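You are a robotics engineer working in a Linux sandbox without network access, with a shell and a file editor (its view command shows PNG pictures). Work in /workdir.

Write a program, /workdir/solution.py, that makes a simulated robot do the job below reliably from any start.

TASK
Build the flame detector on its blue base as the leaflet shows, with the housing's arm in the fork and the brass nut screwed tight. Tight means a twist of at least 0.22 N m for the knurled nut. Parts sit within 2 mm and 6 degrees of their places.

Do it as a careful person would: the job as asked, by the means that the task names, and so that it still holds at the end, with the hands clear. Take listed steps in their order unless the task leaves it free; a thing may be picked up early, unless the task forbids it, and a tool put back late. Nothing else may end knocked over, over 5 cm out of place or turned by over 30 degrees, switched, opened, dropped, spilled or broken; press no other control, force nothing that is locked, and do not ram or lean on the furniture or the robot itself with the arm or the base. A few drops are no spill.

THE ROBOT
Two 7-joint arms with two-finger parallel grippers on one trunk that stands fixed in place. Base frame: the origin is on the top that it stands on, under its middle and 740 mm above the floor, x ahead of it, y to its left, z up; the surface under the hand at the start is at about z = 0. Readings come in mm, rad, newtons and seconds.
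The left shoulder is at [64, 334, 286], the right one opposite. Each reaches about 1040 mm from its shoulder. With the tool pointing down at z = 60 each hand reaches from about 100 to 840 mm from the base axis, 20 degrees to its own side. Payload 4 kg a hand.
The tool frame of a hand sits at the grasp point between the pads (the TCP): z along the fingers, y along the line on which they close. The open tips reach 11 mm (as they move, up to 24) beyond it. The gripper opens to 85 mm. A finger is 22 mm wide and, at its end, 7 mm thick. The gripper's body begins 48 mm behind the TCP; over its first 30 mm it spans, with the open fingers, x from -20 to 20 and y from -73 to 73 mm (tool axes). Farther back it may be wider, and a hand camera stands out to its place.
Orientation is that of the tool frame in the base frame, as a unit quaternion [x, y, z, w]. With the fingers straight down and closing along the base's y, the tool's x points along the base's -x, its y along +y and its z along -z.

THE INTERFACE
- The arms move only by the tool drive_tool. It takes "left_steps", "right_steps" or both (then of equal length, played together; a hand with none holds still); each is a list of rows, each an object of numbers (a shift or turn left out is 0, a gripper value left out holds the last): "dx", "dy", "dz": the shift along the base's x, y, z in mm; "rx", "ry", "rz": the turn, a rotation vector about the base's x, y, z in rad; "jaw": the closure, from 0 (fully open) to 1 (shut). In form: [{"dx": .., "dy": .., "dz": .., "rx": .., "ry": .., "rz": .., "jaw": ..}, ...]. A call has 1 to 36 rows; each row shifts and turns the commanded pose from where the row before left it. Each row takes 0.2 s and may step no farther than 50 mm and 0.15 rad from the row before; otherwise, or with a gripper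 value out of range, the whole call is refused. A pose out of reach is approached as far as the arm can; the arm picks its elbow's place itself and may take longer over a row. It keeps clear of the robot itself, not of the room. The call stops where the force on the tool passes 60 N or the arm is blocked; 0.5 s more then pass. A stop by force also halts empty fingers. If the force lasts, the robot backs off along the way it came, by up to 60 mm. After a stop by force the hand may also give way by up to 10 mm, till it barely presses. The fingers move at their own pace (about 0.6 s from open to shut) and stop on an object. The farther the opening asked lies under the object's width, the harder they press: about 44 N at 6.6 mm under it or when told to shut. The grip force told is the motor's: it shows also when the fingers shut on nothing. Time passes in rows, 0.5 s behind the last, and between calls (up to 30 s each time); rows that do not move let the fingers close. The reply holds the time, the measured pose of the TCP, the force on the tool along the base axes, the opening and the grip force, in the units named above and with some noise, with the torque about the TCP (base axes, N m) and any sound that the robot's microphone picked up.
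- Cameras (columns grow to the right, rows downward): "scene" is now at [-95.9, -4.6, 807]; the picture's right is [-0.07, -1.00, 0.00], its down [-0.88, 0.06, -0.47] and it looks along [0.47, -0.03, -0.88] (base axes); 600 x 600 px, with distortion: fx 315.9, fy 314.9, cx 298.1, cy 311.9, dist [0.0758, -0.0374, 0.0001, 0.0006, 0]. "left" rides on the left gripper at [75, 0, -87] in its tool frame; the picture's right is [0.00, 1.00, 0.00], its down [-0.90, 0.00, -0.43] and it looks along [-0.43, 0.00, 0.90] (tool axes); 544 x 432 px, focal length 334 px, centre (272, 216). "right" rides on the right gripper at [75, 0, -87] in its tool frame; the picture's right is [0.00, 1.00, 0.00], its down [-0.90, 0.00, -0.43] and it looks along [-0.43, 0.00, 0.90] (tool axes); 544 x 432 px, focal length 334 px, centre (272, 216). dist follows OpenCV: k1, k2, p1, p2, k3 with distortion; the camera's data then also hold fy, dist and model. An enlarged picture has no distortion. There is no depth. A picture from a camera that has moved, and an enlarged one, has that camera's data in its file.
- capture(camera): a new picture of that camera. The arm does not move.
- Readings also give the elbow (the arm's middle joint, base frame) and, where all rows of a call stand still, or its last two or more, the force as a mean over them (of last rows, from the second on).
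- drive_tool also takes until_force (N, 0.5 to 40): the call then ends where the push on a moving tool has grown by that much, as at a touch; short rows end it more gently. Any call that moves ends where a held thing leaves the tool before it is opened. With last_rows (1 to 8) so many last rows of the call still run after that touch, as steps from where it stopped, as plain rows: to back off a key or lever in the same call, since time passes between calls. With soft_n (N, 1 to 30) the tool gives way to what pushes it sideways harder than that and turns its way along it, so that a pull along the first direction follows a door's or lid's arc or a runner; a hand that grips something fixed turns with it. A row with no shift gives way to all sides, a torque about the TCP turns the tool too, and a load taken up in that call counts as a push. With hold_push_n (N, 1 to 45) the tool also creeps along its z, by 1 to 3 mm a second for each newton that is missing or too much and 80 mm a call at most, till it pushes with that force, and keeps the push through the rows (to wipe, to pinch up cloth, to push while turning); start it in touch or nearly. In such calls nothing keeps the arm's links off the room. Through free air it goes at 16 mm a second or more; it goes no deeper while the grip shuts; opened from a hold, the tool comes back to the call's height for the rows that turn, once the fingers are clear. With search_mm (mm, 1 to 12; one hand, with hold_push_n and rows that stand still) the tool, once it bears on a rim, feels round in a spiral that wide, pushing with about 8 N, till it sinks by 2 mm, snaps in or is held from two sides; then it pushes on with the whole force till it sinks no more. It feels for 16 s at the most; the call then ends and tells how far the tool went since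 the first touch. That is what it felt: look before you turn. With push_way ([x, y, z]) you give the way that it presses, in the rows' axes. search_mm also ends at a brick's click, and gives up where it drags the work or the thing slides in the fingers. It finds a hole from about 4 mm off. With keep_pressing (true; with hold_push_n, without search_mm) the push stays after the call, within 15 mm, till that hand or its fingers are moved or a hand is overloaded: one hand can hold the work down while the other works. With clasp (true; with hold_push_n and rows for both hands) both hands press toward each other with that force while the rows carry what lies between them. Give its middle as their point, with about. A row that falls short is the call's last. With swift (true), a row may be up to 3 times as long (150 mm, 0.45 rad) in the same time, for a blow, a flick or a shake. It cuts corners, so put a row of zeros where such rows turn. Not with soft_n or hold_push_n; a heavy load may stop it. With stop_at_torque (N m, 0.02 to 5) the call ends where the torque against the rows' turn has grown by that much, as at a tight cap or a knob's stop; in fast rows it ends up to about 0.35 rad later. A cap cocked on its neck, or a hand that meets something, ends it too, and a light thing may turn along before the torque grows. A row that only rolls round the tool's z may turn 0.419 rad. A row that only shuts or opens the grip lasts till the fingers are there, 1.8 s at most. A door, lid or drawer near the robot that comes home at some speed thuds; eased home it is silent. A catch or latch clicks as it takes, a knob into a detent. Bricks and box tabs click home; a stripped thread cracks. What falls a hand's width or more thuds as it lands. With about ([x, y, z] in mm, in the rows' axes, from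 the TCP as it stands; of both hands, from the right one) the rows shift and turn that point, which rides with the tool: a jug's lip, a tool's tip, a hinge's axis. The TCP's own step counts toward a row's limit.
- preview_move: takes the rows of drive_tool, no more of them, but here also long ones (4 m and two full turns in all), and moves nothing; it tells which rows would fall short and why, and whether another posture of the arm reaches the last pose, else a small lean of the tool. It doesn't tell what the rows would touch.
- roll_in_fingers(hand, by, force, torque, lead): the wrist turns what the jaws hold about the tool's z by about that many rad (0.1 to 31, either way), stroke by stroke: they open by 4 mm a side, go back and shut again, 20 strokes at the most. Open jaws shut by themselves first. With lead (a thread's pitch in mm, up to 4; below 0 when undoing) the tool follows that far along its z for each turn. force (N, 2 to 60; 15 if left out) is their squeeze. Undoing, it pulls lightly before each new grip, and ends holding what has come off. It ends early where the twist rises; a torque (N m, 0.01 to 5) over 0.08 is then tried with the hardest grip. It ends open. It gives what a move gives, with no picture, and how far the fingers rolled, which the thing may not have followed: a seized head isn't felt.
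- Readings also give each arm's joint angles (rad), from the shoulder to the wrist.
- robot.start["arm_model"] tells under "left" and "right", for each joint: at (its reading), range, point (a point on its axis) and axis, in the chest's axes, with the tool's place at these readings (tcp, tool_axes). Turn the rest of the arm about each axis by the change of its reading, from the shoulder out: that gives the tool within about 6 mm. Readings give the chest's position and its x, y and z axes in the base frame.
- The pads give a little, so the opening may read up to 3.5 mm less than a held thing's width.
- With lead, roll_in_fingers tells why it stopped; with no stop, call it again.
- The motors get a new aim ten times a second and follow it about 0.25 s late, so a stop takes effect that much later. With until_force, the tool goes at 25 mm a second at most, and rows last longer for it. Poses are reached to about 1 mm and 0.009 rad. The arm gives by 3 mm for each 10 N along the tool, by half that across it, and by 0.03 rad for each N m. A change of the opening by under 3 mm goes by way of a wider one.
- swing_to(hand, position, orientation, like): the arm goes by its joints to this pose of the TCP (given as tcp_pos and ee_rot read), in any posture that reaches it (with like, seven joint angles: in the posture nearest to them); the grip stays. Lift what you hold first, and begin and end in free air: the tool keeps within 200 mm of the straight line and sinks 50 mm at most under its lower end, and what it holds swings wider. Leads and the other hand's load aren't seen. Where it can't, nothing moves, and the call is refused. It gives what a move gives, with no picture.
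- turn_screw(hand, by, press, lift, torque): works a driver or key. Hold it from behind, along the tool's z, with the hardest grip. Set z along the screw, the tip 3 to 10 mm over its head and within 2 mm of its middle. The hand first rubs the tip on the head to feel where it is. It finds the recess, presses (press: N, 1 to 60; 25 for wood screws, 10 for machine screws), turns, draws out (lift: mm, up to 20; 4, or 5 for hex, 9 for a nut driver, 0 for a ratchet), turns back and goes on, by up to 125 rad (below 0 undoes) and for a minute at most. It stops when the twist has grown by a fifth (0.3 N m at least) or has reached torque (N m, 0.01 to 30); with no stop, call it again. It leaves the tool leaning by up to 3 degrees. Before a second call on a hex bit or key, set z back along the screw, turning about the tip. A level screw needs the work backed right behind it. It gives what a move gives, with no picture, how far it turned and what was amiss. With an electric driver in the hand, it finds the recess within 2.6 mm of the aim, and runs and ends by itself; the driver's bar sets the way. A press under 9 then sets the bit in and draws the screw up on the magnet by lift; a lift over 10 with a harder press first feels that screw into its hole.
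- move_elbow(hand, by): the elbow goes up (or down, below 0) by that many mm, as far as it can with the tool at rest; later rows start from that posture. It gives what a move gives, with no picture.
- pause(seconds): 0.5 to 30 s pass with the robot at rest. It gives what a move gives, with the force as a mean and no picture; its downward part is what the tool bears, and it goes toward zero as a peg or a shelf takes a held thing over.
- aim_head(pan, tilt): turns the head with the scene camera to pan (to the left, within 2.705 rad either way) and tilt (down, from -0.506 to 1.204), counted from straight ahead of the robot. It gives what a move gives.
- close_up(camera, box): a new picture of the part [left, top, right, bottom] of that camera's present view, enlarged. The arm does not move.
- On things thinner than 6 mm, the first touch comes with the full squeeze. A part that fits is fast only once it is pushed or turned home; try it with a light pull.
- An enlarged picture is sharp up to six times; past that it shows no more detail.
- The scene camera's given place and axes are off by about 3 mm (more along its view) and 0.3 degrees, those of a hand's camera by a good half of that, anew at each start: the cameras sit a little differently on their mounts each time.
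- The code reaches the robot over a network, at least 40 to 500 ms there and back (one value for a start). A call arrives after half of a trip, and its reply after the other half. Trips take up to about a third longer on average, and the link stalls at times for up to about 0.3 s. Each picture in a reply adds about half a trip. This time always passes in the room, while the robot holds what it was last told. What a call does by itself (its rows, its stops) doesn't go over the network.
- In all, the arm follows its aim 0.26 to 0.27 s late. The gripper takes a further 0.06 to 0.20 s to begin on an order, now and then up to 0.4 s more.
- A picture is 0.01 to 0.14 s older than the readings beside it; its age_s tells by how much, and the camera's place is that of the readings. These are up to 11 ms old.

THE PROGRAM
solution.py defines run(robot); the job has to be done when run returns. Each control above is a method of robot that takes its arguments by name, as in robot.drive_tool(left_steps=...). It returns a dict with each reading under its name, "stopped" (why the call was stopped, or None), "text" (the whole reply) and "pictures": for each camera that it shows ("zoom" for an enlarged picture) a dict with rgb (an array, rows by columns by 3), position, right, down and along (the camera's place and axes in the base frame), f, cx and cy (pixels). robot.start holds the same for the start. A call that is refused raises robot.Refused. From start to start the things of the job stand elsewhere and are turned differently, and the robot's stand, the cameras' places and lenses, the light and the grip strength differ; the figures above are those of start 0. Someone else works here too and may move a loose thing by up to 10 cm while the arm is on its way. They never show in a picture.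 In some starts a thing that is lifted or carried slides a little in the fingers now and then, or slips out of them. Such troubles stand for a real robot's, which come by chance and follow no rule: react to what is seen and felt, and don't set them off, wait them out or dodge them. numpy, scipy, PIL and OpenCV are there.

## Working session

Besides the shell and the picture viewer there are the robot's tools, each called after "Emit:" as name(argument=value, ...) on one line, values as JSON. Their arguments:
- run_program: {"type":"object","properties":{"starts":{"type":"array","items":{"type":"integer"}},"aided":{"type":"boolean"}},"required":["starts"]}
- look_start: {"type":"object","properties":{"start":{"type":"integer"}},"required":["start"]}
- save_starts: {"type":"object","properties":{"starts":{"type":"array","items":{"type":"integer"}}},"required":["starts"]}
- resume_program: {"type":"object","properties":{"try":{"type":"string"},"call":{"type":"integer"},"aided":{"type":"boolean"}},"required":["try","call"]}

Start 0 reads:
t: 0.0
left_tcp_pos: [472.8, 387.0, 267.1]
left_ee_rot: [0.0, 1.0, 0.0, 0.0]
left_ft_force: [-0.1, -0.6, 0.3]
left_ft_torque: [-0.01, 0.0, -0.01]
left_opening: 85.3
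left_gripper_force: 0.0
left_joint angles: [0.712, 0.539, 1.332, 1.667, -0.536, 1.367, -2.44]
left_elbow: [233.1, 190.4, 645.1]
right_tcp_pos: [376.2, -2.6, 284.8]
right_ee_rot: [-0.001, 1.0, 0.0, 0.0]
right_ft_force: [-0.4, 0.7, -0.8]
right_ft_torque: [-0.05, -0.02, -0.02]
right_opening: 85.4
right_gripper_force: 0.0
right_joint angles: [0.777, 0.37, -0.033, 1.471, 0.012, 1.3, 2.332]
right_elbow: [171.8, -225.5, 678.6]
chest position: [0.2, 0.0, 285.6]
chest axes: [[1.0, 0.0004, 0.0], [-0.0004, 1.0, 0.0], [0.0, 0.0, 1.0]]
head pan, tilt: [-0.072, 1.084]
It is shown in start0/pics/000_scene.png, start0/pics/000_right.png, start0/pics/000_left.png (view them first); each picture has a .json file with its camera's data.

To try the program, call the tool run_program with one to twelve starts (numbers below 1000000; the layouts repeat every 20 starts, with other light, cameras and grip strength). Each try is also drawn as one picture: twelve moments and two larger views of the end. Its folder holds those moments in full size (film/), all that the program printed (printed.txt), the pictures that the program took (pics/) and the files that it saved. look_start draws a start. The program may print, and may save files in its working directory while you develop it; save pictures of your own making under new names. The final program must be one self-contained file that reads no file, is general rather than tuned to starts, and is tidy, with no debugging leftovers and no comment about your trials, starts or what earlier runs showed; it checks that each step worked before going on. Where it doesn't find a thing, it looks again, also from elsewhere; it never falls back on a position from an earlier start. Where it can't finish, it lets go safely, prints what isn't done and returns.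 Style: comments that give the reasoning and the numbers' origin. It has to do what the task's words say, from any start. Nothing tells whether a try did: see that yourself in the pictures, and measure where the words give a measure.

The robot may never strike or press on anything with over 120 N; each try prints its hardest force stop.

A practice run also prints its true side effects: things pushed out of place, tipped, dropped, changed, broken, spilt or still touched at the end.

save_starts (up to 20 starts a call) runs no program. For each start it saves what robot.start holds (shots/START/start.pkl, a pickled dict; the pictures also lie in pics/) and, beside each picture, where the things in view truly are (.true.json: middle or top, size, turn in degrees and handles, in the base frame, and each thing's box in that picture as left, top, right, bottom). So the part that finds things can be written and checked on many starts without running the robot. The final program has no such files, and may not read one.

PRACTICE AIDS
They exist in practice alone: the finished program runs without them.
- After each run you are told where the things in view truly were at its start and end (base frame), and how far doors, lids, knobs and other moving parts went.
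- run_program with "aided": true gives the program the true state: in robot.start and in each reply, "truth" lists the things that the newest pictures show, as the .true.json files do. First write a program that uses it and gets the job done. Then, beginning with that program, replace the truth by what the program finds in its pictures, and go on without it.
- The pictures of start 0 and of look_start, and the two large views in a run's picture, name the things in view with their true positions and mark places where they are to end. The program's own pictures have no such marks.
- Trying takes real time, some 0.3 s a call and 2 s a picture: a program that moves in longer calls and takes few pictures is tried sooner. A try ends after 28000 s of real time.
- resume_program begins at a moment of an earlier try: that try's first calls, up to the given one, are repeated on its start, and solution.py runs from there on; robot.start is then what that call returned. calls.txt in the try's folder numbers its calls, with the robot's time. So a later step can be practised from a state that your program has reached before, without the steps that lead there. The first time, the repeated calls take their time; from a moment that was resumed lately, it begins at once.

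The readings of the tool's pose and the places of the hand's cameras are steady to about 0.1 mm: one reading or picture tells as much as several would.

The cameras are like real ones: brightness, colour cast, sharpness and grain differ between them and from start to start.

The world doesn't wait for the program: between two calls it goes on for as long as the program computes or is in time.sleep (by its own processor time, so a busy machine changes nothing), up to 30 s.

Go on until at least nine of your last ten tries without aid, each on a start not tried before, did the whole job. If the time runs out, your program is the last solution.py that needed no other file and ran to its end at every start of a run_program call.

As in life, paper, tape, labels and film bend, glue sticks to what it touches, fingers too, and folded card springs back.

```bash
cd /workdir; ls -laR . | head -50; cat start0/pics/*.json; nproc; free -g; python3 -c "import numpy, scipy, cv2, PIL; print(numpy.__version__, scipy.__version__, cv2.__version__, PIL.__version__)"; pip list 2>/dev/null
```

```text
.:
total 16
drwxr-xr-x  4 agent agent 4096 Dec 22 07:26 .
drwxr-xr-x 22 root  root  4096 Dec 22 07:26 ..
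drwxr-xr-x  2 agent agent 4096 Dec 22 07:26 pics
drwxr-xr-x  3 agent agent 4096 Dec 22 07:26 start0

./pics:
total 8
drwxr-xr-x 2 agent agent 4096 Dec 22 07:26 .
drwxr-xr-x 4 agent agent 4096 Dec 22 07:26 ..

./start0:
total 12
drwxr-xr-x 3 agent agent 4096 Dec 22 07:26 .
drwxr-xr-x 4 agent agent 4096 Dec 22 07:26 ..
drwxr-xr-x 2 agent agent 4096 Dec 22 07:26 pics

./start0/pics:
total 1032
drwxr-xr-x 2 agent agent   4096 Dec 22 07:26 .
drwxr-xr-x 3 agent agent   4096 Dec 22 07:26 ..
-rw-r--r-- 1 agent agent    193 Jan  1  1970 000_left.json
-rw-r--r-- 1 agent agent 273849 Jan  1  1970 000_left.png
-rw-r--r-- 1 agent agent    192 Jan  1  1970 000_right.json
-rw-r--r-- 1 agent agent 299351 Jan  1  1970 000_right.png
-rw-r--r-- 1 agent agent    271 Jan  1  1970 000_scene.json
-rw-r--r-- 1 agent agent 458146 Jan  1  1970 000_scene.png
{"position": [397.8, 387.8, 354.1], "right": [-0.0001, 1.0, 0.0008], "down": [0.9034, -0.0003, 0.4288], "along": [0.4288, 0.0008, -0.9034], "f": 333.7, "cx": 272.0, "cy": 216.0, "age_s": 0.051}{"position": [301.1, -3.2, 371.8], "right": [-0.0003, 1.0, 0.0013], "down": [0.9034, -0.0003, 0.4288], "along": [0.4288, 0.0013, -0.9034], "f": 333.7, "cx": 272.0, "cy": 216.0, "age_s": 0.042}{"position": [-95.9, -4.6, 807.0], "right": [-0.0707, -0.9975, 0.0], "down": [-0.8814, 0.0624, -0.4682], "along": [0.467, -0.0331, -0.8836], "f": 315.9, "cx": 298.1, "cy": 311.9, "fy": 314.9, "dist": [0.0758, -0.0374, 0.0001, 0.0006, 0], "model": "radial", "age_s": 0.04}2
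               total        used        free      shared  buff/cache   available
Mem:               3           0           3           0           0           3
Swap:              0           0           0
2.3.5 1.16.1 4.12.0 12.3.0
```

View /workdir/start0/pics/000_scene.png

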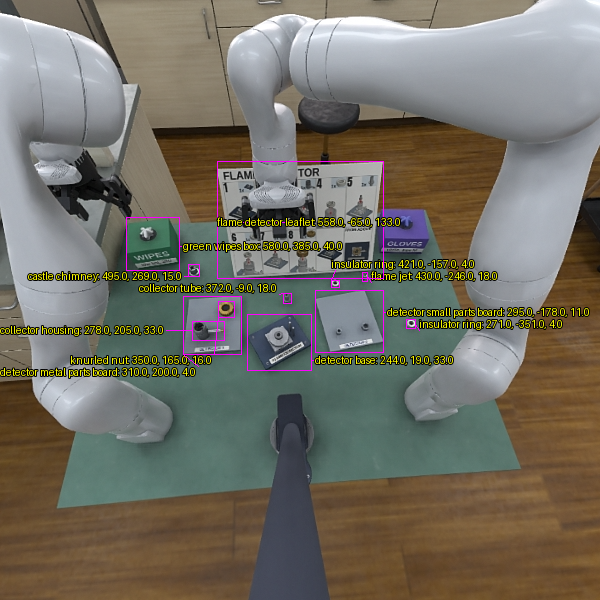

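View /workdir/start0/pics/000_right.png

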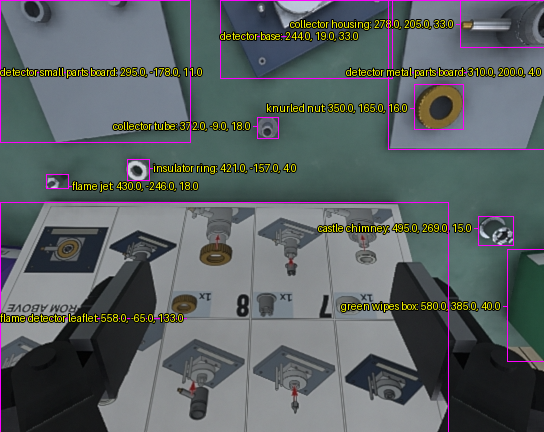

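View /workdir/start0/pics/000_left.png

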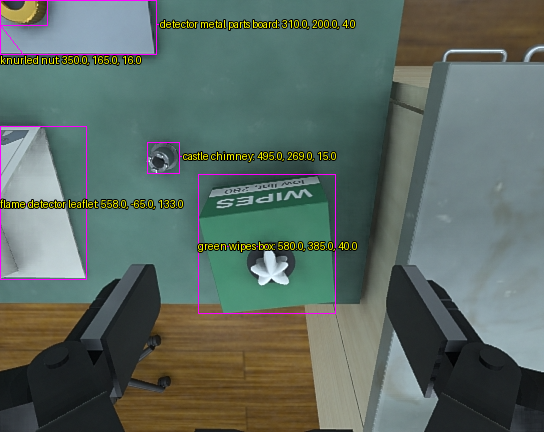

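Emit:
save_starts(starts=[0,1,2,3,4,5,6,7,8,9,10,11,12,13,14,15,16,17,18,19])

```text
shots/0: start.pkl, pics/000_scene.true.json, pics/000_right.true.json, pics/000_left.true.json
shots/1: start.pkl, pics/000_scene.true.json, pics/000_right.true.json, pics/000_left.true.json
shots/2: start.pkl, pics/000_scene.true.json, pics/000_right.true.json, pics/000_left.true.json
shots/3: start.pkl, pics/000_scene.true.json, pics/000_right.true.json, pics/000_left.true.json
shots/4: start.pkl, pics/000_scene.true.json, pics/000_right.true.json, pics/000_left.true.json
shots/5: start.pkl, pics/000_scene.true.json, pics/000_right.true.json, pics/000_left.true.json
shots/6: start.pkl, pics/000_scene.true.json, pics/000_right.true.json, pics/000_left.true.json
shots/7: start.pkl, pics/000_scene.true.json, pics/000_right.true.json, pics/000_left.true.json
shots/8: start.pkl, pics/000_scene.true.json, pics/000_right.true.json, pics/000_left.true.json
shots/9: start.pkl, pics/000_scene.true.json, pics/000_right.true.json, pics/000_left.true.json
shots/10: start.pkl, pics/000_scene.true.json, pics/000_right.true.json, pics/000_left.true.json
shots/11: start.pkl, pics/000_scene.true.json, pics/000_right.true.json, pics/000_left.true.json
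shots/12: start.pkl, pics/000_scene.true.json, pics/000_right.true.json, pics/000_left.true.json
shots/13: start.pkl, pics/000_scene.true.json, pics/000_right.true.json, pics/000_left.true.json
shots/14: start.pkl, pics/000_scene.true.json, pics/000_right.true.json, pics/000_left.true.json
shots/15: start.pkl, pics/000_scene.true.json, pics/000_right.true.json, pics/000_left.true.json
shots/16: start.pkl, pics/000_scene.true.json, pics/000_right.true.json, pics/000_left.true.json
shots/17: start.pkl, pics/000_scene.true.json, pics/000_right.true.json, pics/000_left.true.json
shots/18: start.pkl, pics/000_scene.true.json, pics/000_right.true.json, pics/000_left.true.json
shots/19: start.pkl, pics/000_scene.true.json, pics/000_right.true.json, pics/000_left.true.json
```

```bash
cd /workdir; ls shots/0 shots/0/pics; cat shots/0/pics/000_scene.true.json; python3 -c "
import pickle
s=pickle.load(open('shots/0/start.pkl','rb'))
for k,v in s.items():
    if k=='pictures':
        for c,p in v.items(): print(c,{a:(b.shape if a=='rgb' else b) for a,b in p.items()})
    else: print(k,repr(v))
"
```

```text
shots/0:
pics
start.pkl

shots/0/pics:
000_left.json
000_left.png
000_left.true.json
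000_right.json
000_right.png
000_right.true.json
000_scene.json
000_scene.png
000_scene.true.json
{"time_s": 0.0, "things": [{"name": "detector base", "centre": [244.0, 19.0, 33.0], "size": [140.0, 110.0, 66.0], "yaw": -64.0, "tilt": 0, "foot_top_z": [0.0, 66.0], "box": [247, 314, 311, 370]}, {"name": "flame jet", "centre": [430.0, -246.0, 18.0], "size": [12.0, 14.0, 35.0], "yaw": 5.0, "tilt": 0, "foot_top_z": [0.0, 35.0], "box": [362, 272, 367, 281]}, {"name": "collector housing", "centre": [278.0, 205.0, 33.0], "size": [75.0, 34.0, 50.0], "yaw": -90.0, "tilt": 0, "foot_top_z": [8.0, 58.0], "box": [192, 321, 224, 340]}, {"name": "insulator ring", "centre": [271.0, -351.0, 4.0], "size": [23.0, 23.0, 8.0], "yaw": -82.0, "tilt": 0, "foot_top_z": [0.0, 8.0], "box": [406, 319, 415, 328]}, {"name": "collector tube", "centre": [372.0, -9.0, 18.0], "size": [22.0, 21.0, 36.0], "yaw": -6.0, "tilt": 0, "foot_top_z": [0.0, 36.0], "box": [283, 293, 291, 303]}, {"name": "insulator ring", "centre": [421.0, -157.0, 4.0], "size": [23.0, 23.0, 8.0], "yaw": -43.0, "tilt": 0, "foot_top_z": [0.0, 8.0], "box": [331, 280, 339, 287]}, {"name": "castle chimney", "centre": [495.0, 269.0, 15.0], "size": [30.0, 30.0, 29.0], "yaw": -117.0, "tilt": 0, "foot_top_z": [0.0, 29.0], "box": [188, 264, 199, 276]}, {"name": "knurled nut", "centre": [350.0, 165.0, 16.0], "size": [42.0, 42.0, 15.0], "yaw": -90.0, "tilt": 0, "foot_top_z": [8.0, 23.0], "box": [218, 301, 234, 317]}, {"name": "green wipes box", "centre": [580.0, 385.0, 40.0], "size": [120.0, 115.0, 80.0], "yaw": -82.0, "tilt": 0, "foot_top_z": [0.0, 80.0], "box": [126, 217, 179, 270]}, {"name": "flame detector leaflet", "centre": [558.0, -65.0, 133.0], "size": [420.0, 193.0, 265.0], "yaw": -90.0, "tilt": 0, "foot_top_z": [0.0, 265.0], "box": [217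, 161, 383, 278]}, {"name": "detector small parts board", "centre": [295.0, -178.0, 11.0], "size": [150.0, 170.0, 22.0], "yaw": -82.0, "tilt": 0, "foot_top_z": [0.0, 22.0], "box": [315, 290, 383, 352]}, {"name": "detector metal parts board", "centre": [310.0, 200.0, 4.0], "size": [150.0, 170.0, 8.0], "yaw": -90.0, "tilt": 0, "foot_top_z": [0.0, 8.0], "box": [183, 296, 241, 354]}]}stopped None
text 't: 0.0\nleft_tcp_pos: [472.8, 387.0, 267.1]\nleft_ee_rot: [0.0, 1.0, 0.0, 0.0]\nleft_ft_force: [-0.1, -0.6, 0.3]\nleft_ft_torque: [-0.01, 0.0, -0.01]\nleft_opening: 85.3\nleft_gripper_force: 0.0\nleft_joint angles: [0.712, 0.539, 1.332, 1.667, -0.536, 1.367, -2.44]\nleft_elbow: [233.1, 190.4, 645.1]\nright_tcp_pos: [376.2, -2.6, 284.8]\nright_ee_rot: [-0.001, 1.0, 0.0, 0.0]\nright_ft_force: [-0.4, 0.7, -0.8]\nright_ft_torque: [-0.05, -0.02, -0.02]\nright_opening: 85.4\nright_gripper_force: 0.0\nright_joint angles: [0.777, 0.37, -0.033, 1.471, 0.012, 1.3, 2.332]\nright_elbow: [171.8, -225.5, 678.6]\nchest position: [0.2, 0.0, 285.6]\nchest axes: [[1.0, 0.0004, 0.0], [-0.0004, 1.0, 0.0], [0.0, 0.0, 1.0]]\nhead pan, tilt: [-0.072, 1.084]'
t 0.0
left_tcp_pos [472.8, 387.0, 267.1]
left_ee_rot [0.0, 1.0, 0.0, 0.0]
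left_ft_force [-0.1, -0.6, 0.3]
left_ft_torque [-0.01, 0.0, -0.01]
left_opening 85.3
left_gripper_force 0.0
left_joint angles [0.712, 0.539, 1.332, 1.667, -0.536, 1.367, -2.44]
left_elbow [233.1, 190.4, 645.1]
right_tcp_pos [376.2, -2.6, 284.8]
right_ee_rot [-0.001, 1.0, 0.0, 0.0]
right_ft_force [-0.4, 0.7, -0.8]
right_ft_torque [-0.05, -0.02, -0.02]
right_opening 85.4
right_gripper_force 0.0
right_joint angles [0.777, 0.37, -0.033, 1.471, 0.012, 1.3, 2.332]
right_elbow [171.8, -225.5, 678.6]
chest position [0.2, 0.0, 285.6]
chest axes [[1.0, 0.0004, 0.0], [-0.0004, 1.0, 0.0], [0.0, 0.0, 1.0]]
head pan, tilt [-0.072, 1.084]
scene {'position': array([-95.9,  -4.6, 807. ]), 'right': array([-0.0707, -0.9975,  0.    ]), 'down': array([-0.8814,  0.0624, -0.4682]), 'along': array([ 0.467 , -0.0331, -0.8836]), 'f': 315.9, 'cx': 298.1, 'cy': 311.9, 'fy': 314.9, 'dist': array([ 0.0758, -0.0374,  0.0001,  0.0006,  0.    ]), 'model': 'radial', 'age_s': 0.04, 'rgb': (600, 600, 3)}
right {'position': array([301.1,  -3.2, 371.8]), 'right': array([-3.0e-04,  1.0e+00,  1.3e-03]), 'down': array([ 9.034e-01, -3.000e-04,  4.288e-01]), 'along': array([ 0.4288,  0.0013, -0.9034]), 'f': 333.7, 'cx': 272.0, 'cy': 216.0, 'age_s': 0.042, 'rgb': (432, 544, 3)}
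left {'position': array([397.8, 387.8, 354.1]), 'right': array([-1.e-04,  1.e+00,  8.e-04]), 'down': array([ 9.034e-01, -3.000e-04,  4.288e-01]), 'along': array([ 4.288e-01,  8.000e-04, -9.034e-01]), 'f': 333.7, 'cx': 272.0, 'cy': 216.0, 'age_s': 0.051, 'rgb': (432, 544, 3)}
arm_model {'left': {'at': [0.71209, 0.53966, 1.33134, 1.66592, -0.53494, 1.36642, -2.44084], 'range': [[-3.05433, 3.05433], [-2.19911, 2.19911], [-3.05433, 3.05433], [0.03491, 2.53073], [-3.05433, 3.05433], [-2.04204, 2.04204], [-3.05433, 3.05433]], 'point': [[60.0, 330.0, -128.3], [63.5, 334.1, 0.0], [149.5, 268.3, 180.5], [234.4, 193.0, 357.8], [393.4, 320.0, 312.4], [472.8, 386.8, 290.9], [472.9, 386.7, 123.4]], 'axis': [[0.0, 0.0, -1.0], [0.6535, 0.757, 0.0], [0.389, -0.3358, 0.8579], [-0.4758, 0.7241, 0.4992], [0.7483, 0.6316, -0.2028], [-0.645, 0.7642, 0.0], [0.0, 0.0, -1.0]], 'slides': [False, False, False, False, False, False, False], 'tcp': [472.9, 386.7, -18.6], 'tool_axes': [[-1.0, -0.0002, 0.0], [-0.0002, 1.0, 0.0], [0.0, 0.0, -1.0]]}, 'right': {'at': [0.77667, 0.37053, -0.03229, 1.47061, 0.01134, 1.3001, 2.33211], 'range': [[-3.05433, 3.05433], [-2.19911, 2.19911], [-3.05433, 3.05433], [0.03491, 2.53073], [-3.05433, 3.05433], [-2.04204, 2.04204], [-3.05433, 3.05433]], 'point': [[60.0, -330.0, -128.3], [63.8, -333.8, 0.0], [122.6, -285.0, 196.1], [172.3, -227.2, 392.3], [306.2, -77.2, 336.7], [376.4, -3.2, 308.5], [376.3, -2.9, 141.0]], 'axis': [[0.0, 0.0, 1.0], [-0.701, 0.7132, 0.0], [-0.2583, -0.2539, -0.9321], [-0.7221, 0.6917, 0.0117], [-0.6644, -0.6981, 0.2669], [-0.7242, 0.6895, 0.0008], [0.0002, -0.0009, 1.0]], 'slides': [False, False, False, False, False, False, False], 'tcp': [376.2, -2.8, -1.0], 'tool_axes': [[-1.0, -0.0005, 0.0002], [-0.0005, 1.0, 0.0009], [-0.0002, 0.0009, -1.0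]]}}
```

```bash
cd /workdir; python3 -c "
import json,glob,pickle
for s in range(20):
    d=json.load(open(f'shots/{s}/pics/000_scene.true.json'))
    st=pickle.load(open(f'shots/{s}/start.pkl','rb'))
    print('START',s, st['left_tcp_pos'], st['right_tcp_pos'], st['head pan, tilt'], st['chest position'])
    for t in d['things']:
        print('   ',t['name'][:28].ljust(28),t['centre'],t['size'],t['yaw'],t['tilt'],t['foot_top_z'])
" > all_truth.txt; head -90 all_truth.txt
python3 -c "
from PIL import Image
W=Image.new('RGB',(2000,1280))
for s in range(20):
    im=Image.open(f'shots/{s}/pics/000_scene.png').crop((100,120,500,440))
    W.paste(im,((s%5)*400,(s//5)*320))
W.save('m_scene.png')
"
```

```text
START 0 [472.8, 387.0, 267.1] [376.2, -2.6, 284.8] [-0.072, 1.084] [0.2, 0.0, 285.6]
    detector base                [244.0, 19.0, 33.0] [140.0, 110.0, 66.0] -64.0 0 [0.0, 66.0]
    flame jet                    [430.0, -246.0, 18.0] [12.0, 14.0, 35.0] 5.0 0 [0.0, 35.0]
    collector housing            [278.0, 205.0, 33.0] [75.0, 34.0, 50.0] -90.0 0 [8.0, 58.0]
    insulator ring               [271.0, -351.0, 4.0] [23.0, 23.0, 8.0] -82.0 0 [0.0, 8.0]
    collector tube               [372.0, -9.0, 18.0] [22.0, 21.0, 36.0] -6.0 0 [0.0, 36.0]
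    insulator ring               [421.0, -157.0, 4.0] [23.0, 23.0, 8.0] -43.0 0 [0.0, 8.0]
    castle chimney               [495.0, 269.0, 15.0] [30.0, 30.0, 29.0] -117.0 0 [0.0, 29.0]
    knurled nut                  [350.0, 165.0, 16.0] [42.0, 42.0, 15.0] -90.0 0 [8.0, 23.0]
    green wipes box              [580.0, 385.0, 40.0] [120.0, 115.0, 80.0] -82.0 0 [0.0, 80.0]
    flame detector leaflet       [558.0, -65.0, 133.0] [420.0, 193.0, 265.0] -90.0 0 [0.0, 265.0]
    detector small parts board   [295.0, -178.0, 11.0] [150.0, 170.0, 22.0] -82.0 0 [0.0, 22.0]
    detector metal parts board   [310.0, 200.0, 4.0] [150.0, 170.0, 8.0] -90.0 0 [0.0, 8.0]
START 1 [407.8, 476.2, 299.9] [370.0, 67.6, 225.4] [0.066, 1.203] [0.0, 0.1, 285.8]
    detector base                [199.0, 57.0, 33.0] [140.0, 110.0, 66.0] 80.0 0 [0.0, 66.0]
    flame jet                    [89.0, 164.0, 18.0] [12.0, 14.0, 35.0] -159.0 0 [0.0, 35.0]
    collector housing            [178.0, 255.0, 33.0] [75.0, 34.0, 50.0] -90.0 0 [8.0, 58.0]
    insulator ring               [258.0, -152.0, 12.0] [23.0, 23.0, 8.0] -134.0 0 [8.0, 16.0]
    collector tube               [93.0, -199.0, 9.0] [22.0, 21.0, 36.0] -56.0 103 [-8.0, 27.0]
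    insulator ring               [298.0, -12.0, 4.0] [23.0, 23.0, 8.0] -80.0 0 [0.0, 8.0]
    castle chimney               [321.0, 361.0, 15.0] [30.0, 30.0, 29.0] 60.0 0 [0.0, 29.0]
    knurled nut                  [317.0, 250.0, 8.0] [42.0, 42.0, 15.0] 3.0 0 [0.0, 15.0]
    flame detector leaflet       [475.0, 60.0, 133.0] [420.0, 193.0, 265.0] -92.0 0 [0.0, 265.0]
    green wipes box              [480.0, 435.0, 40.0] [120.0, 115.0, 80.0] -82.0 0 [0.0, 80.0]
    detector metal parts board   [210.0, 250.0, 4.0] [150.0, 170.0, 8.0] -90.0 0 [0.0, 8.0]
    detector small parts board   [210.0, -150.0, 11.0] [150.0, 170.0, 22.0] -90.0 0 [0.0, 22.0]
START 2 [440.0, 319.6, 307.5] [443.2, -122.7, 326.4] [0.031, 0.977] [0.3, 0.0, 285.8]
    detector base                [268.0, 24.0, 33.0] [140.0, 110.0, 66.0] 90.0 0 [0.0, 66.0]
    collector housing            [228.0, 255.0, 33.0] [75.0, 34.0, 50.0] -90.0 0 [8.0, 58.0]
    insulator ring               [387.0, 79.0, 4.0] [23.0, 23.0, 8.0] 174.0 0 [0.0, 8.0]
    collector tube               [203.0, -289.0, 18.0] [22.0, 21.0, 36.0] 42.0 0 [0.0, 36.0]
    insulator ring               [349.0, -88.0, 10.0] [23.0, 23.0, 8.0] -178.0 43 [-1.0, 21.0]
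    castle chimney               [290.0, 164.0, 19.0] [30.0, 30.0, 29.0] -116.0 22 [-2.0, 40.0]
    knurled nut                  [143.0, 98.0, 8.0] [42.0, 42.0, 15.0] -54.0 0 [0.0, 15.0]
    green wipes box              [530.0, 435.0, 40.0] [120.0, 115.0, 80.0] -82.0 0 [0.0, 80.0]
    flame detector leaflet       [522.0, 101.0, 133.0] [420.0, 193.0, 265.0] -90.0 0 [0.0, 265.0]
    detector metal parts board   [260.0, 250.0, 4.0] [150.0, 170.0, 8.0] -90.0 0 [0.0, 8.0]
    purple glove carton          [530.0, -335.0, 35.0] [130.0, 120.0, 70.0] -96.0 0 [0.0, 70.0]
    detector small parts board   [260.0, -150.0, 11.0] [150.0, 170.0, 22.0] -90.0 0 [0.0, 22.0]
START 3 [473.6, 266.6, 308.3] [433.9, -152.3, 312.5] [-0.11, 1.107] [0.0, -0.0, 285.9]
    detector base                [337.0, -68.0, 33.0] [140.0, 110.0, 66.0] -100.0 0 [0.0, 66.0]
    flame jet                    [409.0, -286.0, 18.0] [12.0, 14.0, 35.0] 30.0 0 [0.0, 35.0]
    collector housing            [411.0, 266.0, 25.0] [75.0, 34.0, 50.0] 7.0 0 [0.0, 50.0]
    insulator ring               [233.0, -190.0, 12.0] [23.0, 23.0, 8.0] -70.0 0 [8.0, 16.0]
    collector tube               [359.0, -243.0, 26.0] [22.0, 21.0, 36.0] -13.0 0 [8.0, 44.0]
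    insulator ring               [333.0, -339.0, 4.0] [23.0, 23.0, 8.0] -153.0 0 [0.0, 8.0]
    castle chimney               [433.0, 138.0, 15.0] [30.0, 30.0, 29.0] -72.0 0 [0.0, 29.0]
    knurled nut                  [393.0, 69.0, 12.0] [42.0, 42.0, 15.0] 150.0 14 [-2.0, 26.0]
    flame detector leaflet       [577.0, -32.0, 133.0] [420.0, 193.0, 265.0] -92.0 0 [0.0, 265.0]
    green wipes box              [580.0, 335.0, 40.0] [120.0, 115.0, 80.0] -82.0 0 [0.0, 80.0]
    detector small parts board   [310.0, -250.0, 11.0] [150.0, 170.0, 22.0] -90.0 0 [0.0, 22.0]
    detector metal parts board   [310.0, 150.0, 4.0] [150.0, 170.0, 8.0] -90.0 0 [0.0, 8.0]
    purple glove carton          [580.0, -435.0, 35.0] [130.0, 120.0, 70.0] -96.0 0 [0.0, 70.0]
START 4 [432.0, 157.0, 274.9] [404.5, -218.6, 277.9] [-0.19, 1.073] [0.0, -0.1, 285.8]
    detector base                [282.0, -96.0, 33.0] [140.0, 110.0, 66.0] -106.0 0 [0.0, 66.0]
    flame jet                    [372.0, 30.0, 26.0] [12.0, 14.0, 35.0] -22.0 0 [8.0, 43.0]
    collector housing            [278.0, 105.0, 33.0] [75.0, 34.0, 50.0] -90.0 0 [8.0, 58.0]
    insulator ring               [330.0, -281.0, 12.0] [23.0, 23.0, 8.0] -41.0 0 [8.0, 16.0]
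    collector tube               [412.0, -128.0, 18.0] [22.0, 21.0, 36.0] -172.0 0 [0.0, 36.0]
    insulator ring               [258.0, -369.0, 9.0] [23.0, 23.0, 8.0] -177.0 36 [-1.0, 20.0]
    castle chimney               [410.0, -23.0, 15.0] [30.0, 30.0, 29.0] 161.0 0 [0.0, 29.0]
    knurled nut                  [462.0, 147.0, 8.0] [42.0, 42.0, 15.0] -150.0 0 [0.0, 15.0]
    flame detector leaflet       [555.0, -124.0, 133.0] [420.0, 193.0, 265.0] -92.0 0 [0.0, 265.0]
    detector small parts board   [309.0, -291.0, 11.0] [150.0, 170.0, 22.0] -92.0 0 [0.0, 22.0]
    detector metal parts board   [310.0, 100.0, 4.0] [150.0, 170.0, 8.0] -90.0 0 [0.0, 8.0]
    green wipes box              [580.0, 285.0, 40.0] [120.0, 115.0, 80.0] -82.0 0 [0.0, 80.0]
    purple glove carton          [580.0, -485.0, 35.0] [130.0, 120.0, 70.0] -96.0 0 [0.0, 70.0]
START 5 [471.4, 270.8, 284.0] [441.3, -129.0, 303.7] [-0.042, 0.984] [0.0, -0.1, 285.9]
    detector base                [364.0, 2.0, 33.0] [140.0, 110.0, 66.0] -104.0 0 [0.0, 66.0]
    collector housing            [278.0, 204.0, 33.0] [75.0, 34.0, 50.0] -90.0 0 [8.0, 58.0]
    insulator ring               [335.0, -211.0, 12.0] [23.0, 23.0, 8.0] 98.0 0 [8.0, 16.0]
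    collector tube               [410.0, -202.0, 18.0] [22.0, 21.0, 36.0] -99.0 0 [0.0, 36.0]
    insulator ring               [238.0, 82.0, 4.0] [23.0, 23.0, 8.0] -138.0 0 [0.0, 8.0]
    castle chimney               [449.0, 255.0, 15.0] [30.0, 30.0, 29.0] -179.0 0 [0.0, 29.0]
    knurled nut                  [162.0, 46.0, 8.0] [42.0, 42.0, 15.0] 144.0 0 [0.0, 15.0]
    flame detector leaflet       [574.0, -12.0, 133.0] [420.0, 193.0, 265.0] -87.0 0 [0.0, 265.0]
    green wipes box              [580.0, 385.0, 40.0] [120.0, 115.0, 80.0] -82.0 0 [0.0, 80.0]
    detector metal parts board   [310.0, 200.0, 4.0] [150.0, 170.0, 8.0] -90.0 0 [0.0, 8.0]
    detector small parts board   [297.0, -218.0, 11.0] [150.0, 170.0, 22.0] -83.0 0 [0.0, 22.0]
    purple glove carton          [580.0, -385.0, 35.0] [130.0, 120.0, 70.0] -96.0 0 [0.0, 70.0]
START 6 [413.8, 200.6, 323.2] [439.2, -136.4, 349.0] [0.014, 1.087] [0.0, -0.1, 285.8]
    detector base                [277.0, -23.0, 33.0] [140.0, 110.0, 66.0] -112.0 0 [0.0, 66.0]
    flame jet                    [265.0, -161.0, 18.0] [12.0, 14.0, 35.0] -16.0 0 [0.0, 35.0]
    collector housing            [228.0, 155.0, 33.0] [75.0, 34.0, 50.0] -90.0 0 [8.0, 58.0]
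    insulator ring               [113.0, -54.0, 4.0] [23.0, 23.0, 8.0] 145.0 0 [0.0, 8.0]
    collector tube               [278.0, -193.0, 26.0] [22.0, 21.0, 36.0] -180.0 0 [8.0, 44.0]
    insulator ring               [351.0, -140.0, 4.0] [23.0, 23.0, 8.0] 2.0 0 [0.0, 8.0]
    castle chimney               [353.0, 133.0, 20.0] [30.0, 30.0, 29.0] -45.0 32 [-3.0, 44.0]
    knurled nut                  [425.0, 204.0, 8.0] [42.0, 42.0, 15.0] -129.0 0 [0.0, 15.0]
    flame detector leaflet       [522.0, -125.0, 133.0] [420.0, 193.0, 265.0] -87.0 0 [0.0, 265.0]Traceback (most recent call last):
  File "<string>", line 8, in <module>
    print('   ',t['name'][:28].ljust(28),t['centre'],t['size'],t['yaw'],t['tilt'],t['foot_top_z'])
                                                     ~^^^^^^^^
KeyError: 'size'
```

View /workdir/m_scene.png

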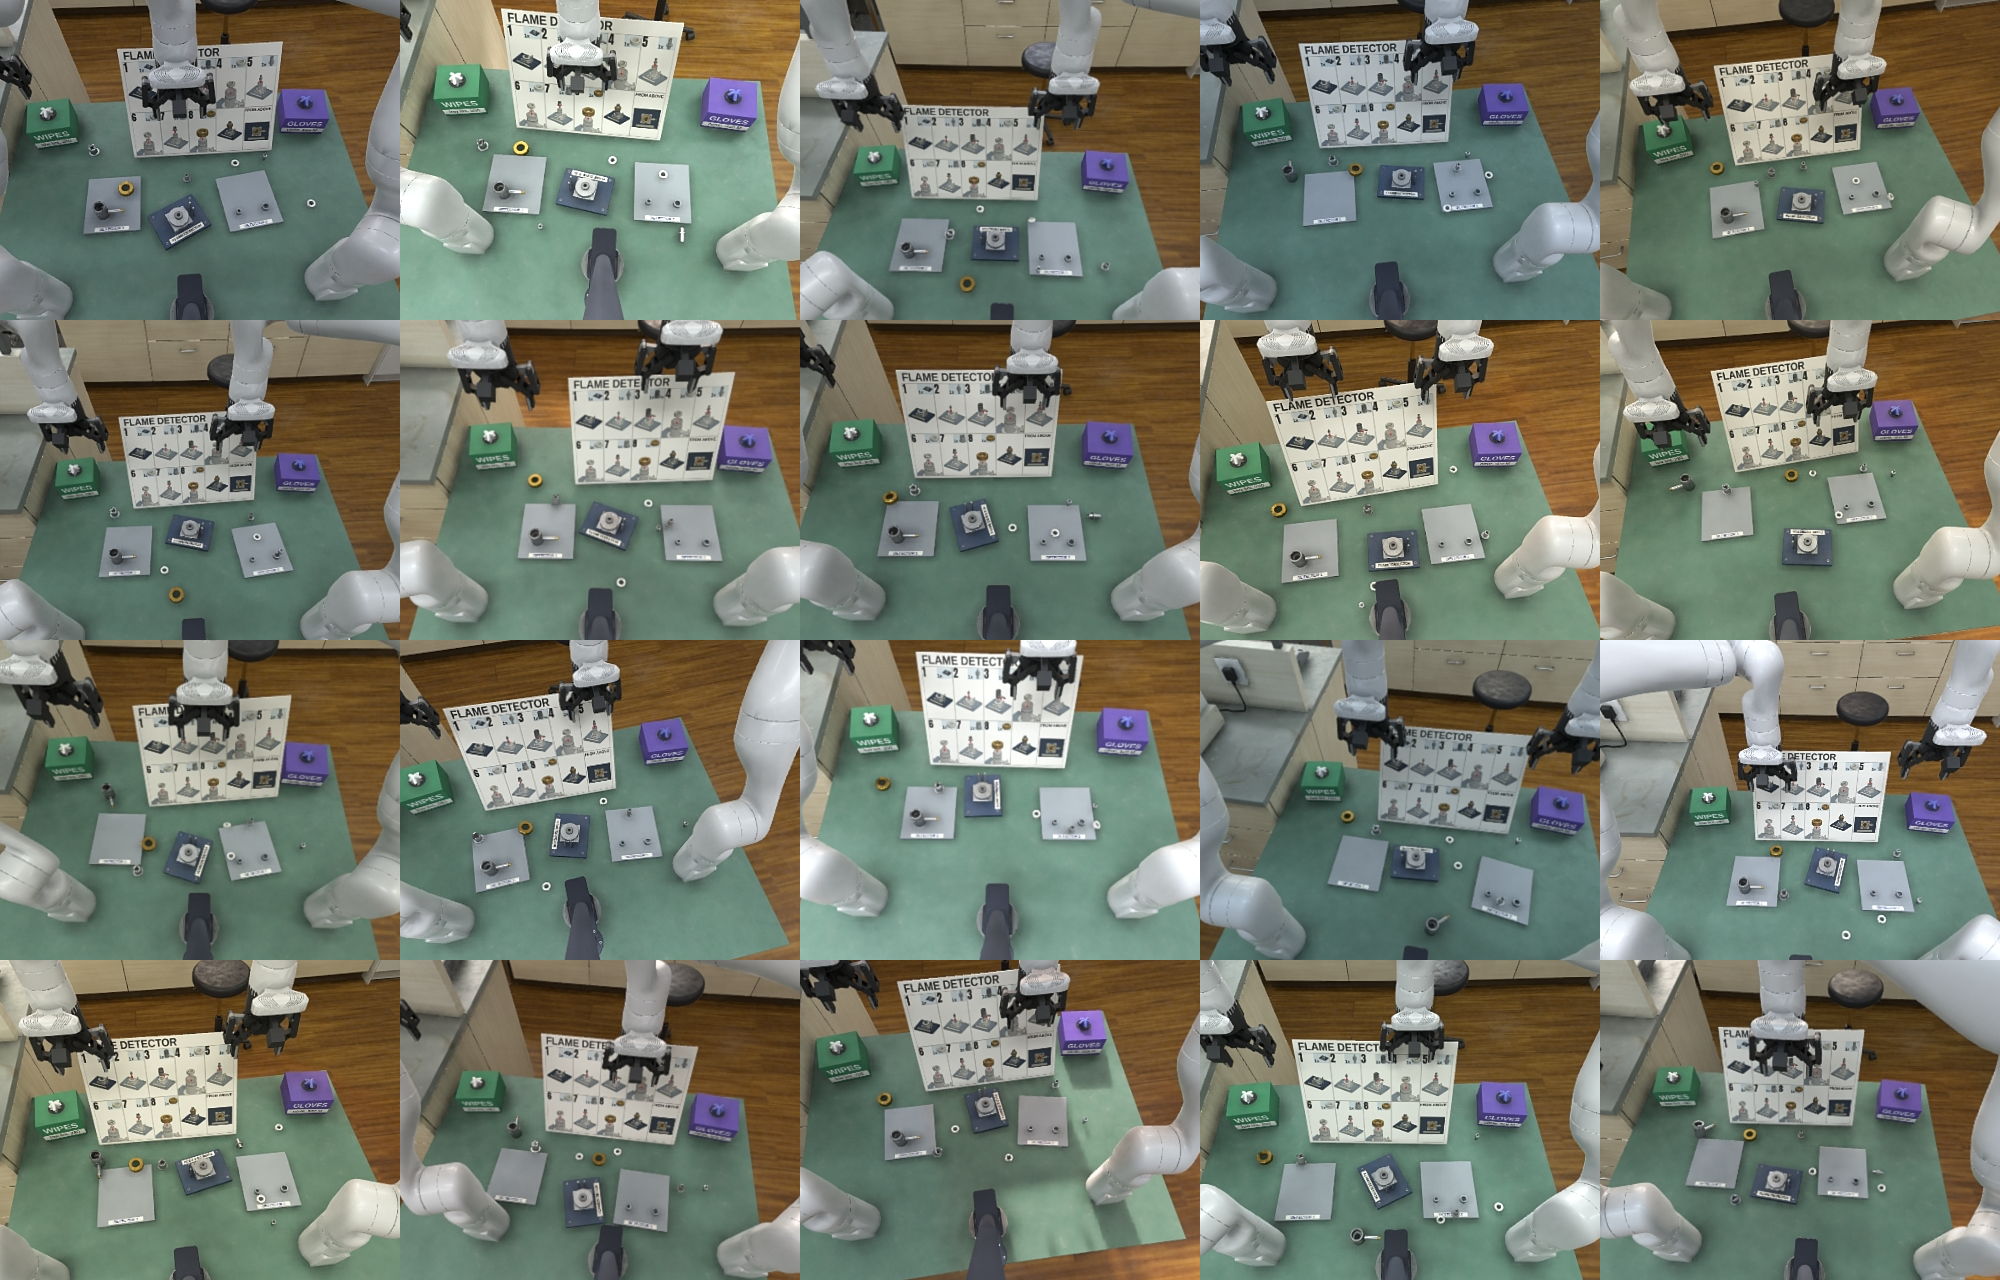

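```bash
cd /workdir; python3 -c "
import json,glob,pickle
short={'detector base':'base','flame jet':'jet','collector housing':'hous','insulator ring':'ring','collector tube':'tube','castle chimney':'chim','knurled nut':'nut','flame detector leaflet':'leaf','detector small parts board':'sb','detector metal parts board':'mb'}
for s in range(20):
    seen={}
    for c in ('scene','left','right'):
        d=json.load(open(f'shots/{s}/pics/000_{c}.true.json'))
        for t in d['things']:
            if 'size' not in t: 
                seen[(t['name'],0)]=t; continue
            seen[(t['name'],tuple(t['centre']))]=t
    out=[]
    for k,t in sorted(seen.items(), key=lambda kv: kv[0][0]):
        if 'size' not in t: out.append(str(t)); continue
        if t['name'] in short:
            out.append('%s(%d,%d,%d y%d%s)'%(short[t['name']],*t['centre'],t['yaw'],(' T%d'%t['tilt']) if t['tilt'] else ''))
    print(s,' '.join(out))
"
cat > solution.py <<'EOF'
import numpy as np, pickle
def run(robot):
    r=robot.drive_tool(right_steps=[dict(dy=-45)]*8, left_steps=[dict(dy=10)]*8)
    print(r['text'], r['pictures'].keys())
    for box in ([215,155,305,225],[295,155,385,225],[220,215,305,285],[295,215,385,285],[240,300,320,380],[170,280,250,360]):
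        r=robot.close_up(camera='scene',box=box)
        print(r['text'], {k:{a:(b.shape if a=='rgb' else b) for a,b in p.items()} for k,p in r['pictures'].items()})
EOF
```

```text
0 chim(495,269,15 y-117) hous(278,205,33 y-90) tube(372,-9,18 y-6) base(244,19,33 y-64) mb(310,200,4 y-90) sb(295,-178,11 y-82) leaf(558,-65,133 y-90) jet(430,-246,18 y5) ring(271,-351,4 y-82) ring(421,-157,4 y-43) nut(350,165,16 y-90)
1 chim(321,361,15 y60) hous(178,255,33 y-90) tube(93,-199,9 y-56 T103) base(199,57,33 y80) mb(210,250,4 y-90) sb(210,-150,11 y-90) leaf(475,60,133 y-92) jet(89,164,18 y-159) ring(258,-152,12 y-134) ring(298,-12,4 y-80) nut(317,250,8 y3)
2 chim(290,164,19 y-116 T22) hous(228,255,33 y-90) tube(203,-289,18 y42) base(268,24,33 y90) mb(260,250,4 y-90) sb(260,-150,11 y-90) leaf(522,101,133 y-90) ring(387,79,4 y174) ring(349,-88,10 y-178 T43) nut(143,98,8 y-54)
3 chim(433,138,15 y-72) hous(411,266,25 y7) tube(359,-243,26 y-13) base(337,-68,33 y-100) mb(310,150,4 y-90) sb(310,-250,11 y-90) leaf(577,-32,133 y-92) jet(409,-286,18 y30) ring(233,-190,12 y-70) ring(333,-339,4 y-153) nut(393,69,12 y150 T14)
4 chim(410,-23,15 y161) hous(278,105,33 y-90) tube(412,-128,18 y-172) base(282,-96,33 y-106) mb(310,100,4 y-90) sb(309,-291,11 y-92) leaf(555,-124,133 y-92) jet(372,30,26 y-22) ring(330,-281,12 y-41) ring(258,-369,9 y-177 T36) nut(462,147,8 y-150)
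5 chim(449,255,15 y-179) hous(278,204,33 y-90) tube(410,-202,18 y-99) base(364,2,33 y-104) mb(310,200,4 y-90) sb(297,-218,11 y-83) leaf(574,-12,133 y-87) ring(335,-211,12 y98) ring(238,82,4 y-138) nut(162,46,8 y144)
6 chim(353,133,20 y-45 T32) hous(228,155,33 y-90) tube(278,-193,26 y-180) base(277,-23,33 y-112) mb(260,150,4 y-90) sb(260,-250,11 y-90) leaf(522,-125,133 y-87) jet(265,-161,18 y-16) ring(113,-54,4 y145) ring(351,-140,4 y2) nut(425,204,8 y-129)
7 chim(381,251,15 y97) hous(228,254,33 y-90) tube(296,-273,9 y-6 T103) base(270,71,33 y16) mb(260,250,4 y-90) sb(248,-161,11 y-90) leaf(528,48,133 y-89) jet(332,-203,26 y73) ring(260,-40,4 y8) ring(241,-158,12 y147) nut(353,316,12 y-92 T14)
8 chim(313,34,15 y-156) hous(178,205,33 y-90) tube(188,-289,18 y-52) base(178,-27,33 y-93) mb(210,200,4 y-90) sb(210,-200,11 y-90) leaf(459,25,133 y-86) jet(39,69,18 y-21) ring(86,33,4 y-7) ring(424,-248,4 y58) nut(343,291,8 y77)
9 chim(436,146,23 y159) hous(469,285,25 y104) tube(459,-296,18 y-118) base(217,-75,33 y80) mb(360,150,4 y-90) sb(360,-250,11 y-90) leaf(619,-83,133 y-86) jet(425,-384,18 y116) ring(302,-184,12 y158) ring(470,-132,4 y-77) nut(469,-61,8 y-88)
10 chim(157,180,15 y-175) hous(397,294,25 y-158) tube(315,-152,26 y-109) base(204,34,33 y-17) mb(260,250,4 y-90) sb(232,-145,11 y-78) leaf(494,-30,133 y-84) ring(206,-90,12 y22) ring(310,-81,10 y55 T37) nut(240,157,12 y-78 T12)
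11 chim(285,253,23 y100) hous(178,205,33 y-90) tube(256,-205,26 y158) base(232,-14,33 y162) mb(210,200,4 y-90) sb(195,-201,11 y-98) leaf(465,13,133 y-92) ring(95,84,4 y-152) ring(324,-141,4 y178) nut(286,114,12 y79 T14)
12 chim(385,177,23 y-151) {'name': 'centrifuge stop key', 'centre': [452.0, 804.0, 166.0], 'handles': [[450.0, 804.0, 168.0]], 'moves': 'slides', 'axis': [0.74, 0.0, -0.67], 'now': -0.0, 'shut_open': [0.0, 2.0]} hous(278,204,33 y-90) tube(246,-203,26 y37) base(366,46,33 y2) mb(310,200,4 y-90) sb(310,-200,11 y-90) leaf(569,1,133 y-92) jet(325,-279,18 y67) ring(306,-112,4 y16) ring(270,-280,9 y-16 T34) nut(404,349,8 y132)
13 chim(428,174,15 y-134) hous(161,-49,25 y-49) tube(247,-210,26 y-34) base(334,33,33 y94) mb(310,200,4 y-90) sb(295,-223,11 y-99) leaf(576,-30,133 y-88) jet(456,-269,18 y110) ring(346,-94,4 y63) ring(434,-63,4 y59) nut(467,278,8 y-143)
14 chim(262,56,15 y-33) hous(278,155,33 y-90) tube(417,-305,18 y-153) base(355,-75,33 y-14) mb(310,150,4 y-90) sb(310,-250,11 y-90) leaf(562,-41,133 y-89) ring(152,-123,4 y-33) ring(201,-228,4 y137) nut(415,92,11 y-44 T12)
15 chim(338,43,15 y-89) hous(351,225,25 y-175) tube(382,-192,9 y-51 T103) base(303,-72,33 y102) mb(260,150,4 y-90) sb(254,-249,11 y-90) leaf(523,16,133 y-91) jet(128,-233,18 y-40) ring(197,-217,12 y-79) ring(428,-328,4 y-57) nut(344,119,16 y152)
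16 chim(309,267,18 y11 T19) {'name': 'centrifuge lid', 'centre': [498.0, 1000.0, 328.0], 'handles': [[375.0, 1000.0, 328.0]], 'moves': 'turns', 'axis': [0.0, 1.0, 0.0], 'pivot': [617.0, 1000.0, 327.0], 'now': -0.0, 'shut_open': [0.0, 98.0]} {'name': 'centrifuge start key', 'centre': [351.0, 944.0, 166.0], 'handles': [[350.0, 944.0, 168.0]], 'moves': 'slides', 'axis': [0.74, 0.0, -0.67], 'now': -0.0, 'shut_open': [0.0, 2.0]} {'name': 'centrifuge stop key', 'centre': [351.0, 904.0, 166.0], 'handles': [[350.0, 904.0, 168.0]], 'moves': 'slides', 'axis': [0.74, 0.0, -0.67], 'now': -0.0, 'shut_open': [0.0, 2.0]} hous(376,347,25 y8) tube(229,-188,18 y-131) base(154,89,33 y14) sb(185,-81,11 y-91) leaf(475,41,133 y-90) ring(297,125,4 y98) ring(331,7,4 y52) nut(295,63,8 y-85) {'name': 'optics bench fourth top drawer', 'centre': [464.0, 889.0, -17.0], 'handles': [[286.0, 889.0, 30.0]], 'moves': 'slides', 'axis': [-1.0, 0.0, 0.0], 'now': 0.0, 'shut_open': [0.0, 270.0]}
17 chim(227,119,19 y-163 T26) hous(278,205,33 y-90) tube(406,-268,18 y72) base(351,-37,33 y7) mb(310,200,4 y-90) sb(292,-205,11 y-101) leaf(545,-63,133 y-89) ring(299,65,4 y52) ring(184,-83,4 y-15) nut(431,273,8 y15)
18 chim(303,276,20 y172 T32) hous(74,77,25 y-92) tube(133,-160,26 y95) base(237,32,33 y-154) mb(210,250,4 y-90) sb(210,-150,11 y-90) leaf(458,47,133 y-92) jet(374,-252,18 y-37) ring(121,-121,10 y142 T42) ring(156,-283,4 y-90) nut(316,386,8 y-164)
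19 chim(190,216,15 y132) {'name': 'centrifuge stop key', 'centre': [452.0, 904.0, 166.0], 'handles': [[450.0, 904.0, 168.0]], 'moves': 'slides', 'axis': [0.74, 0.0, -0.67], 'now': -0.0, 'shut_open': [0.0, 2.0]} hous(429,359,23 y-42 T17) tube(428,38,18 y38) base(252,99,33 y-96) mb(310,300,4 y-90) sb(310,-100,11 y-90) leaf(573,82,133 y-87) jet(315,-208,6 y95 T90) ring(263,-216,4 y175) ring(302,-6,4 y-87) nut(420,210,8 y-12)
```

Emit:
run_program(starts=[0], aided=true)

```text
start 0: the program ran to its end; ended at 5 s after 7 calls; force stops 0; side effects: none; picture: runs/002_start0/film.png
truly, at the start (base frame, mm): detector base middle [244.0, 19.0, 33.0], turned -64.0 degrees; flame jet middle [430.0, -246.0, 18.0], turned 5.0 degrees; collector housing middle [278.0, 205.0, 33.0], turned -90.0 degrees; insulator ring middle [271.0, -351.0, 4.0], turned -82.0 degrees; collector tube middle [372.0, -9.0, 18.0], turned -6.0 degrees; insulator ring middle [421.0, -157.0, 4.0], turned -43.0 degrees; castle chimney middle [495.0, 269.0, 15.0], turned -117.0 degrees; knurled nut middle [350.0, 165.0, 16.0], turned -90.0 degrees; green wipes box middle [580.0, 385.0, 40.0], turned -82.0 degrees; flame detector leaflet middle [558.0, -65.0, 133.0], turned -90.0 degrees; detector small parts board middle [295.0, -178.0, 11.0], turned -82.0 degrees; detector metal parts board middle [310.0, 200.0, 4.0], turned -90.0 degrees
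truly, at the end (base frame, mm): detector base middle [244.0, 19.0, 33.0], turned -64.0 degrees; flame jet middle [430.0, -246.0, 18.0], turned 5.0 degrees; collector housing middle [278.0, 205.0, 33.0], turned -90.0 degrees; insulator ring middle [271.0, -351.0, 4.0], turned -82.0 degrees; collector tube middle [372.0, -9.0, 18.0], turned -6.0 degrees; insulator ring middle [421.0, -157.0, 4.0], turned -43.0 degrees; castle chimney middle [495.0, 269.0, 15.0], turned -117.0 degrees; knurled nut middle [350.0, 165.0, 16.0], turned -90.0 degrees; green wipes box middle [580.0, 385.0, 40.0], turned -82.0 degrees; purple glove carton middle [580.0, -385.0, 35.0], turned -96.0 degrees; detector small parts board middle [295.0, -178.0, 11.0], turned -82.0 degrees; flame detector leaflet middle [558.0, -65.0, 133.0], turned -90.0 degrees; detector metal parts board middle [310.0, 200.0, 4.0], turned -90.0 degrees; optics bench fourth top drawer middle [564.0, 789.0, -17.0], slid to 0.0 (shut 0.0, open 270.0)
truly, parts that move: optics bench fourth top drawer slides from 0 (shut) to 270 (open) mm: 0 at the start, 0 to 0 on the way, 0 at the end
271, 1.604, -0.545, 1.384, -2.276]
left_elbow: [271.3, 234.8, 639.0]
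right_tcp_pos: [377.1, -361.7, 284.8]
right_ee_rot: [-0.001, 1.0, 0.001, 0.0]
right_ft_force: [0.3, -0.3, -0.2]
right_ft_torque: [-0.01, -0.03, 0.01]
right_opening: 85.4
right_gripper_force: 0.1
right_joint angles: [-1.089, 0.171, -1.119, 1.85, 0.162, 1.218, 3.063]
right_elbow: [82.6, -393.6, 702.5]
left joints allow a turn about the tool's z of: [5.934, -1.222]
right joints allow a turn about the tool's z of: [6.283, -1.222]
chest position: [0.2, 0.0, 285.6]
chest axes: [[1.0, 0.0, 0.0], [0.0, 1.0, 0.0], [0.0, 0.0, 1.0]]
head pan, tilt: [-0.072, 1.084] dict_keys([])
6.73 times; it has an f, cx and cy of its own {'zoom': {'position': array([-96. ,  -4.5, 807. ]), 'right': array([-0.0711, -0.9975,  0.    ]), 'down': array([-0.8814,  0.0628, -0.4682]), 'along': array([ 0.467 , -0.0333, -0.8836]), 'f': 2125.9, 'cx': 553.9, 'cy': 1111.8, 'age_s': 0.04, 'rgb': (600, 600, 3)}}
6.74 times; it has an f, cx and cy of its own {'zoom': {'position': array([-95.9,  -4.5, 807. ]), 'right': array([-0.0711, -0.9975,  0.    ]), 'down': array([-0.8814,  0.0628, -0.4682]), 'along': array([ 0.467 , -0.0333, -0.8836]), 'f': 2127.9, 'cx': 21.0, 'cy': 1112.3, 'age_s': 0.043, 'rgb': (600, 600, 3)}}
7.09 times; it has an f, cx and cy of its own {'zoom': {'position': array([-95.9,  -4.5, 807. ]), 'right': array([-0.0711, -0.9975,  0.    ]), 'down': array([-0.8814,  0.0628, -0.4682]), 'along': array([ 0.467 , -0.0333, -0.8836]), 'f': 2239.7, 'cx': 550.9, 'cy': 737.4, 'age_s': 0.047, 'rgb': (600, 600, 3)}}
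6.70 times; it has an f, cx and cy of its own {'zoom': {'position': array([-95.9,  -4.5, 807. ]), 'right': array([-0.0711, -0.9975,  0.    ]), 'down': array([-0.8814,  0.0628, -0.4682]), 'along': array([ 0.467 , -0.0333, -0.8836]), 'f': 2118.1, 'cx': 20.9, 'cy': 713.6, 'age_s': 0.05, 'rgb': (600, 600, 3)}}
7.50 times; it has an f, cx and cy of its own {'zoom': {'position': array([-95.9,  -4.5, 807. ]), 'right': array([-0.0711, -0.9975,  0.    ]), 'down': array([-0.8814,  0.0628, -0.4682]), 'along': array([ 0.467 , -0.0333, -0.8836]), 'f': 2368.7, 'cx': 435.1, 'cy': 89.4, 'age_s': 0.044, 'rgb': (600, 600, 3)}}
7.50 times; it has an f, cx and cy of its own {'zoom': {'position': array([-95.9,  -4.5, 807. ]), 'right': array([-0.0711, -0.9975,  0.    ]), 'down': array([-0.8814,  0.0628, -0.4682]), 'along': array([ 0.467 , -0.0333, -0.8836]), 'f': 2368.7, 'cx': 954.9, 'cy': 239.4, 'age_s': 0.037, 'rgb': (600, 600, 3)}}
```

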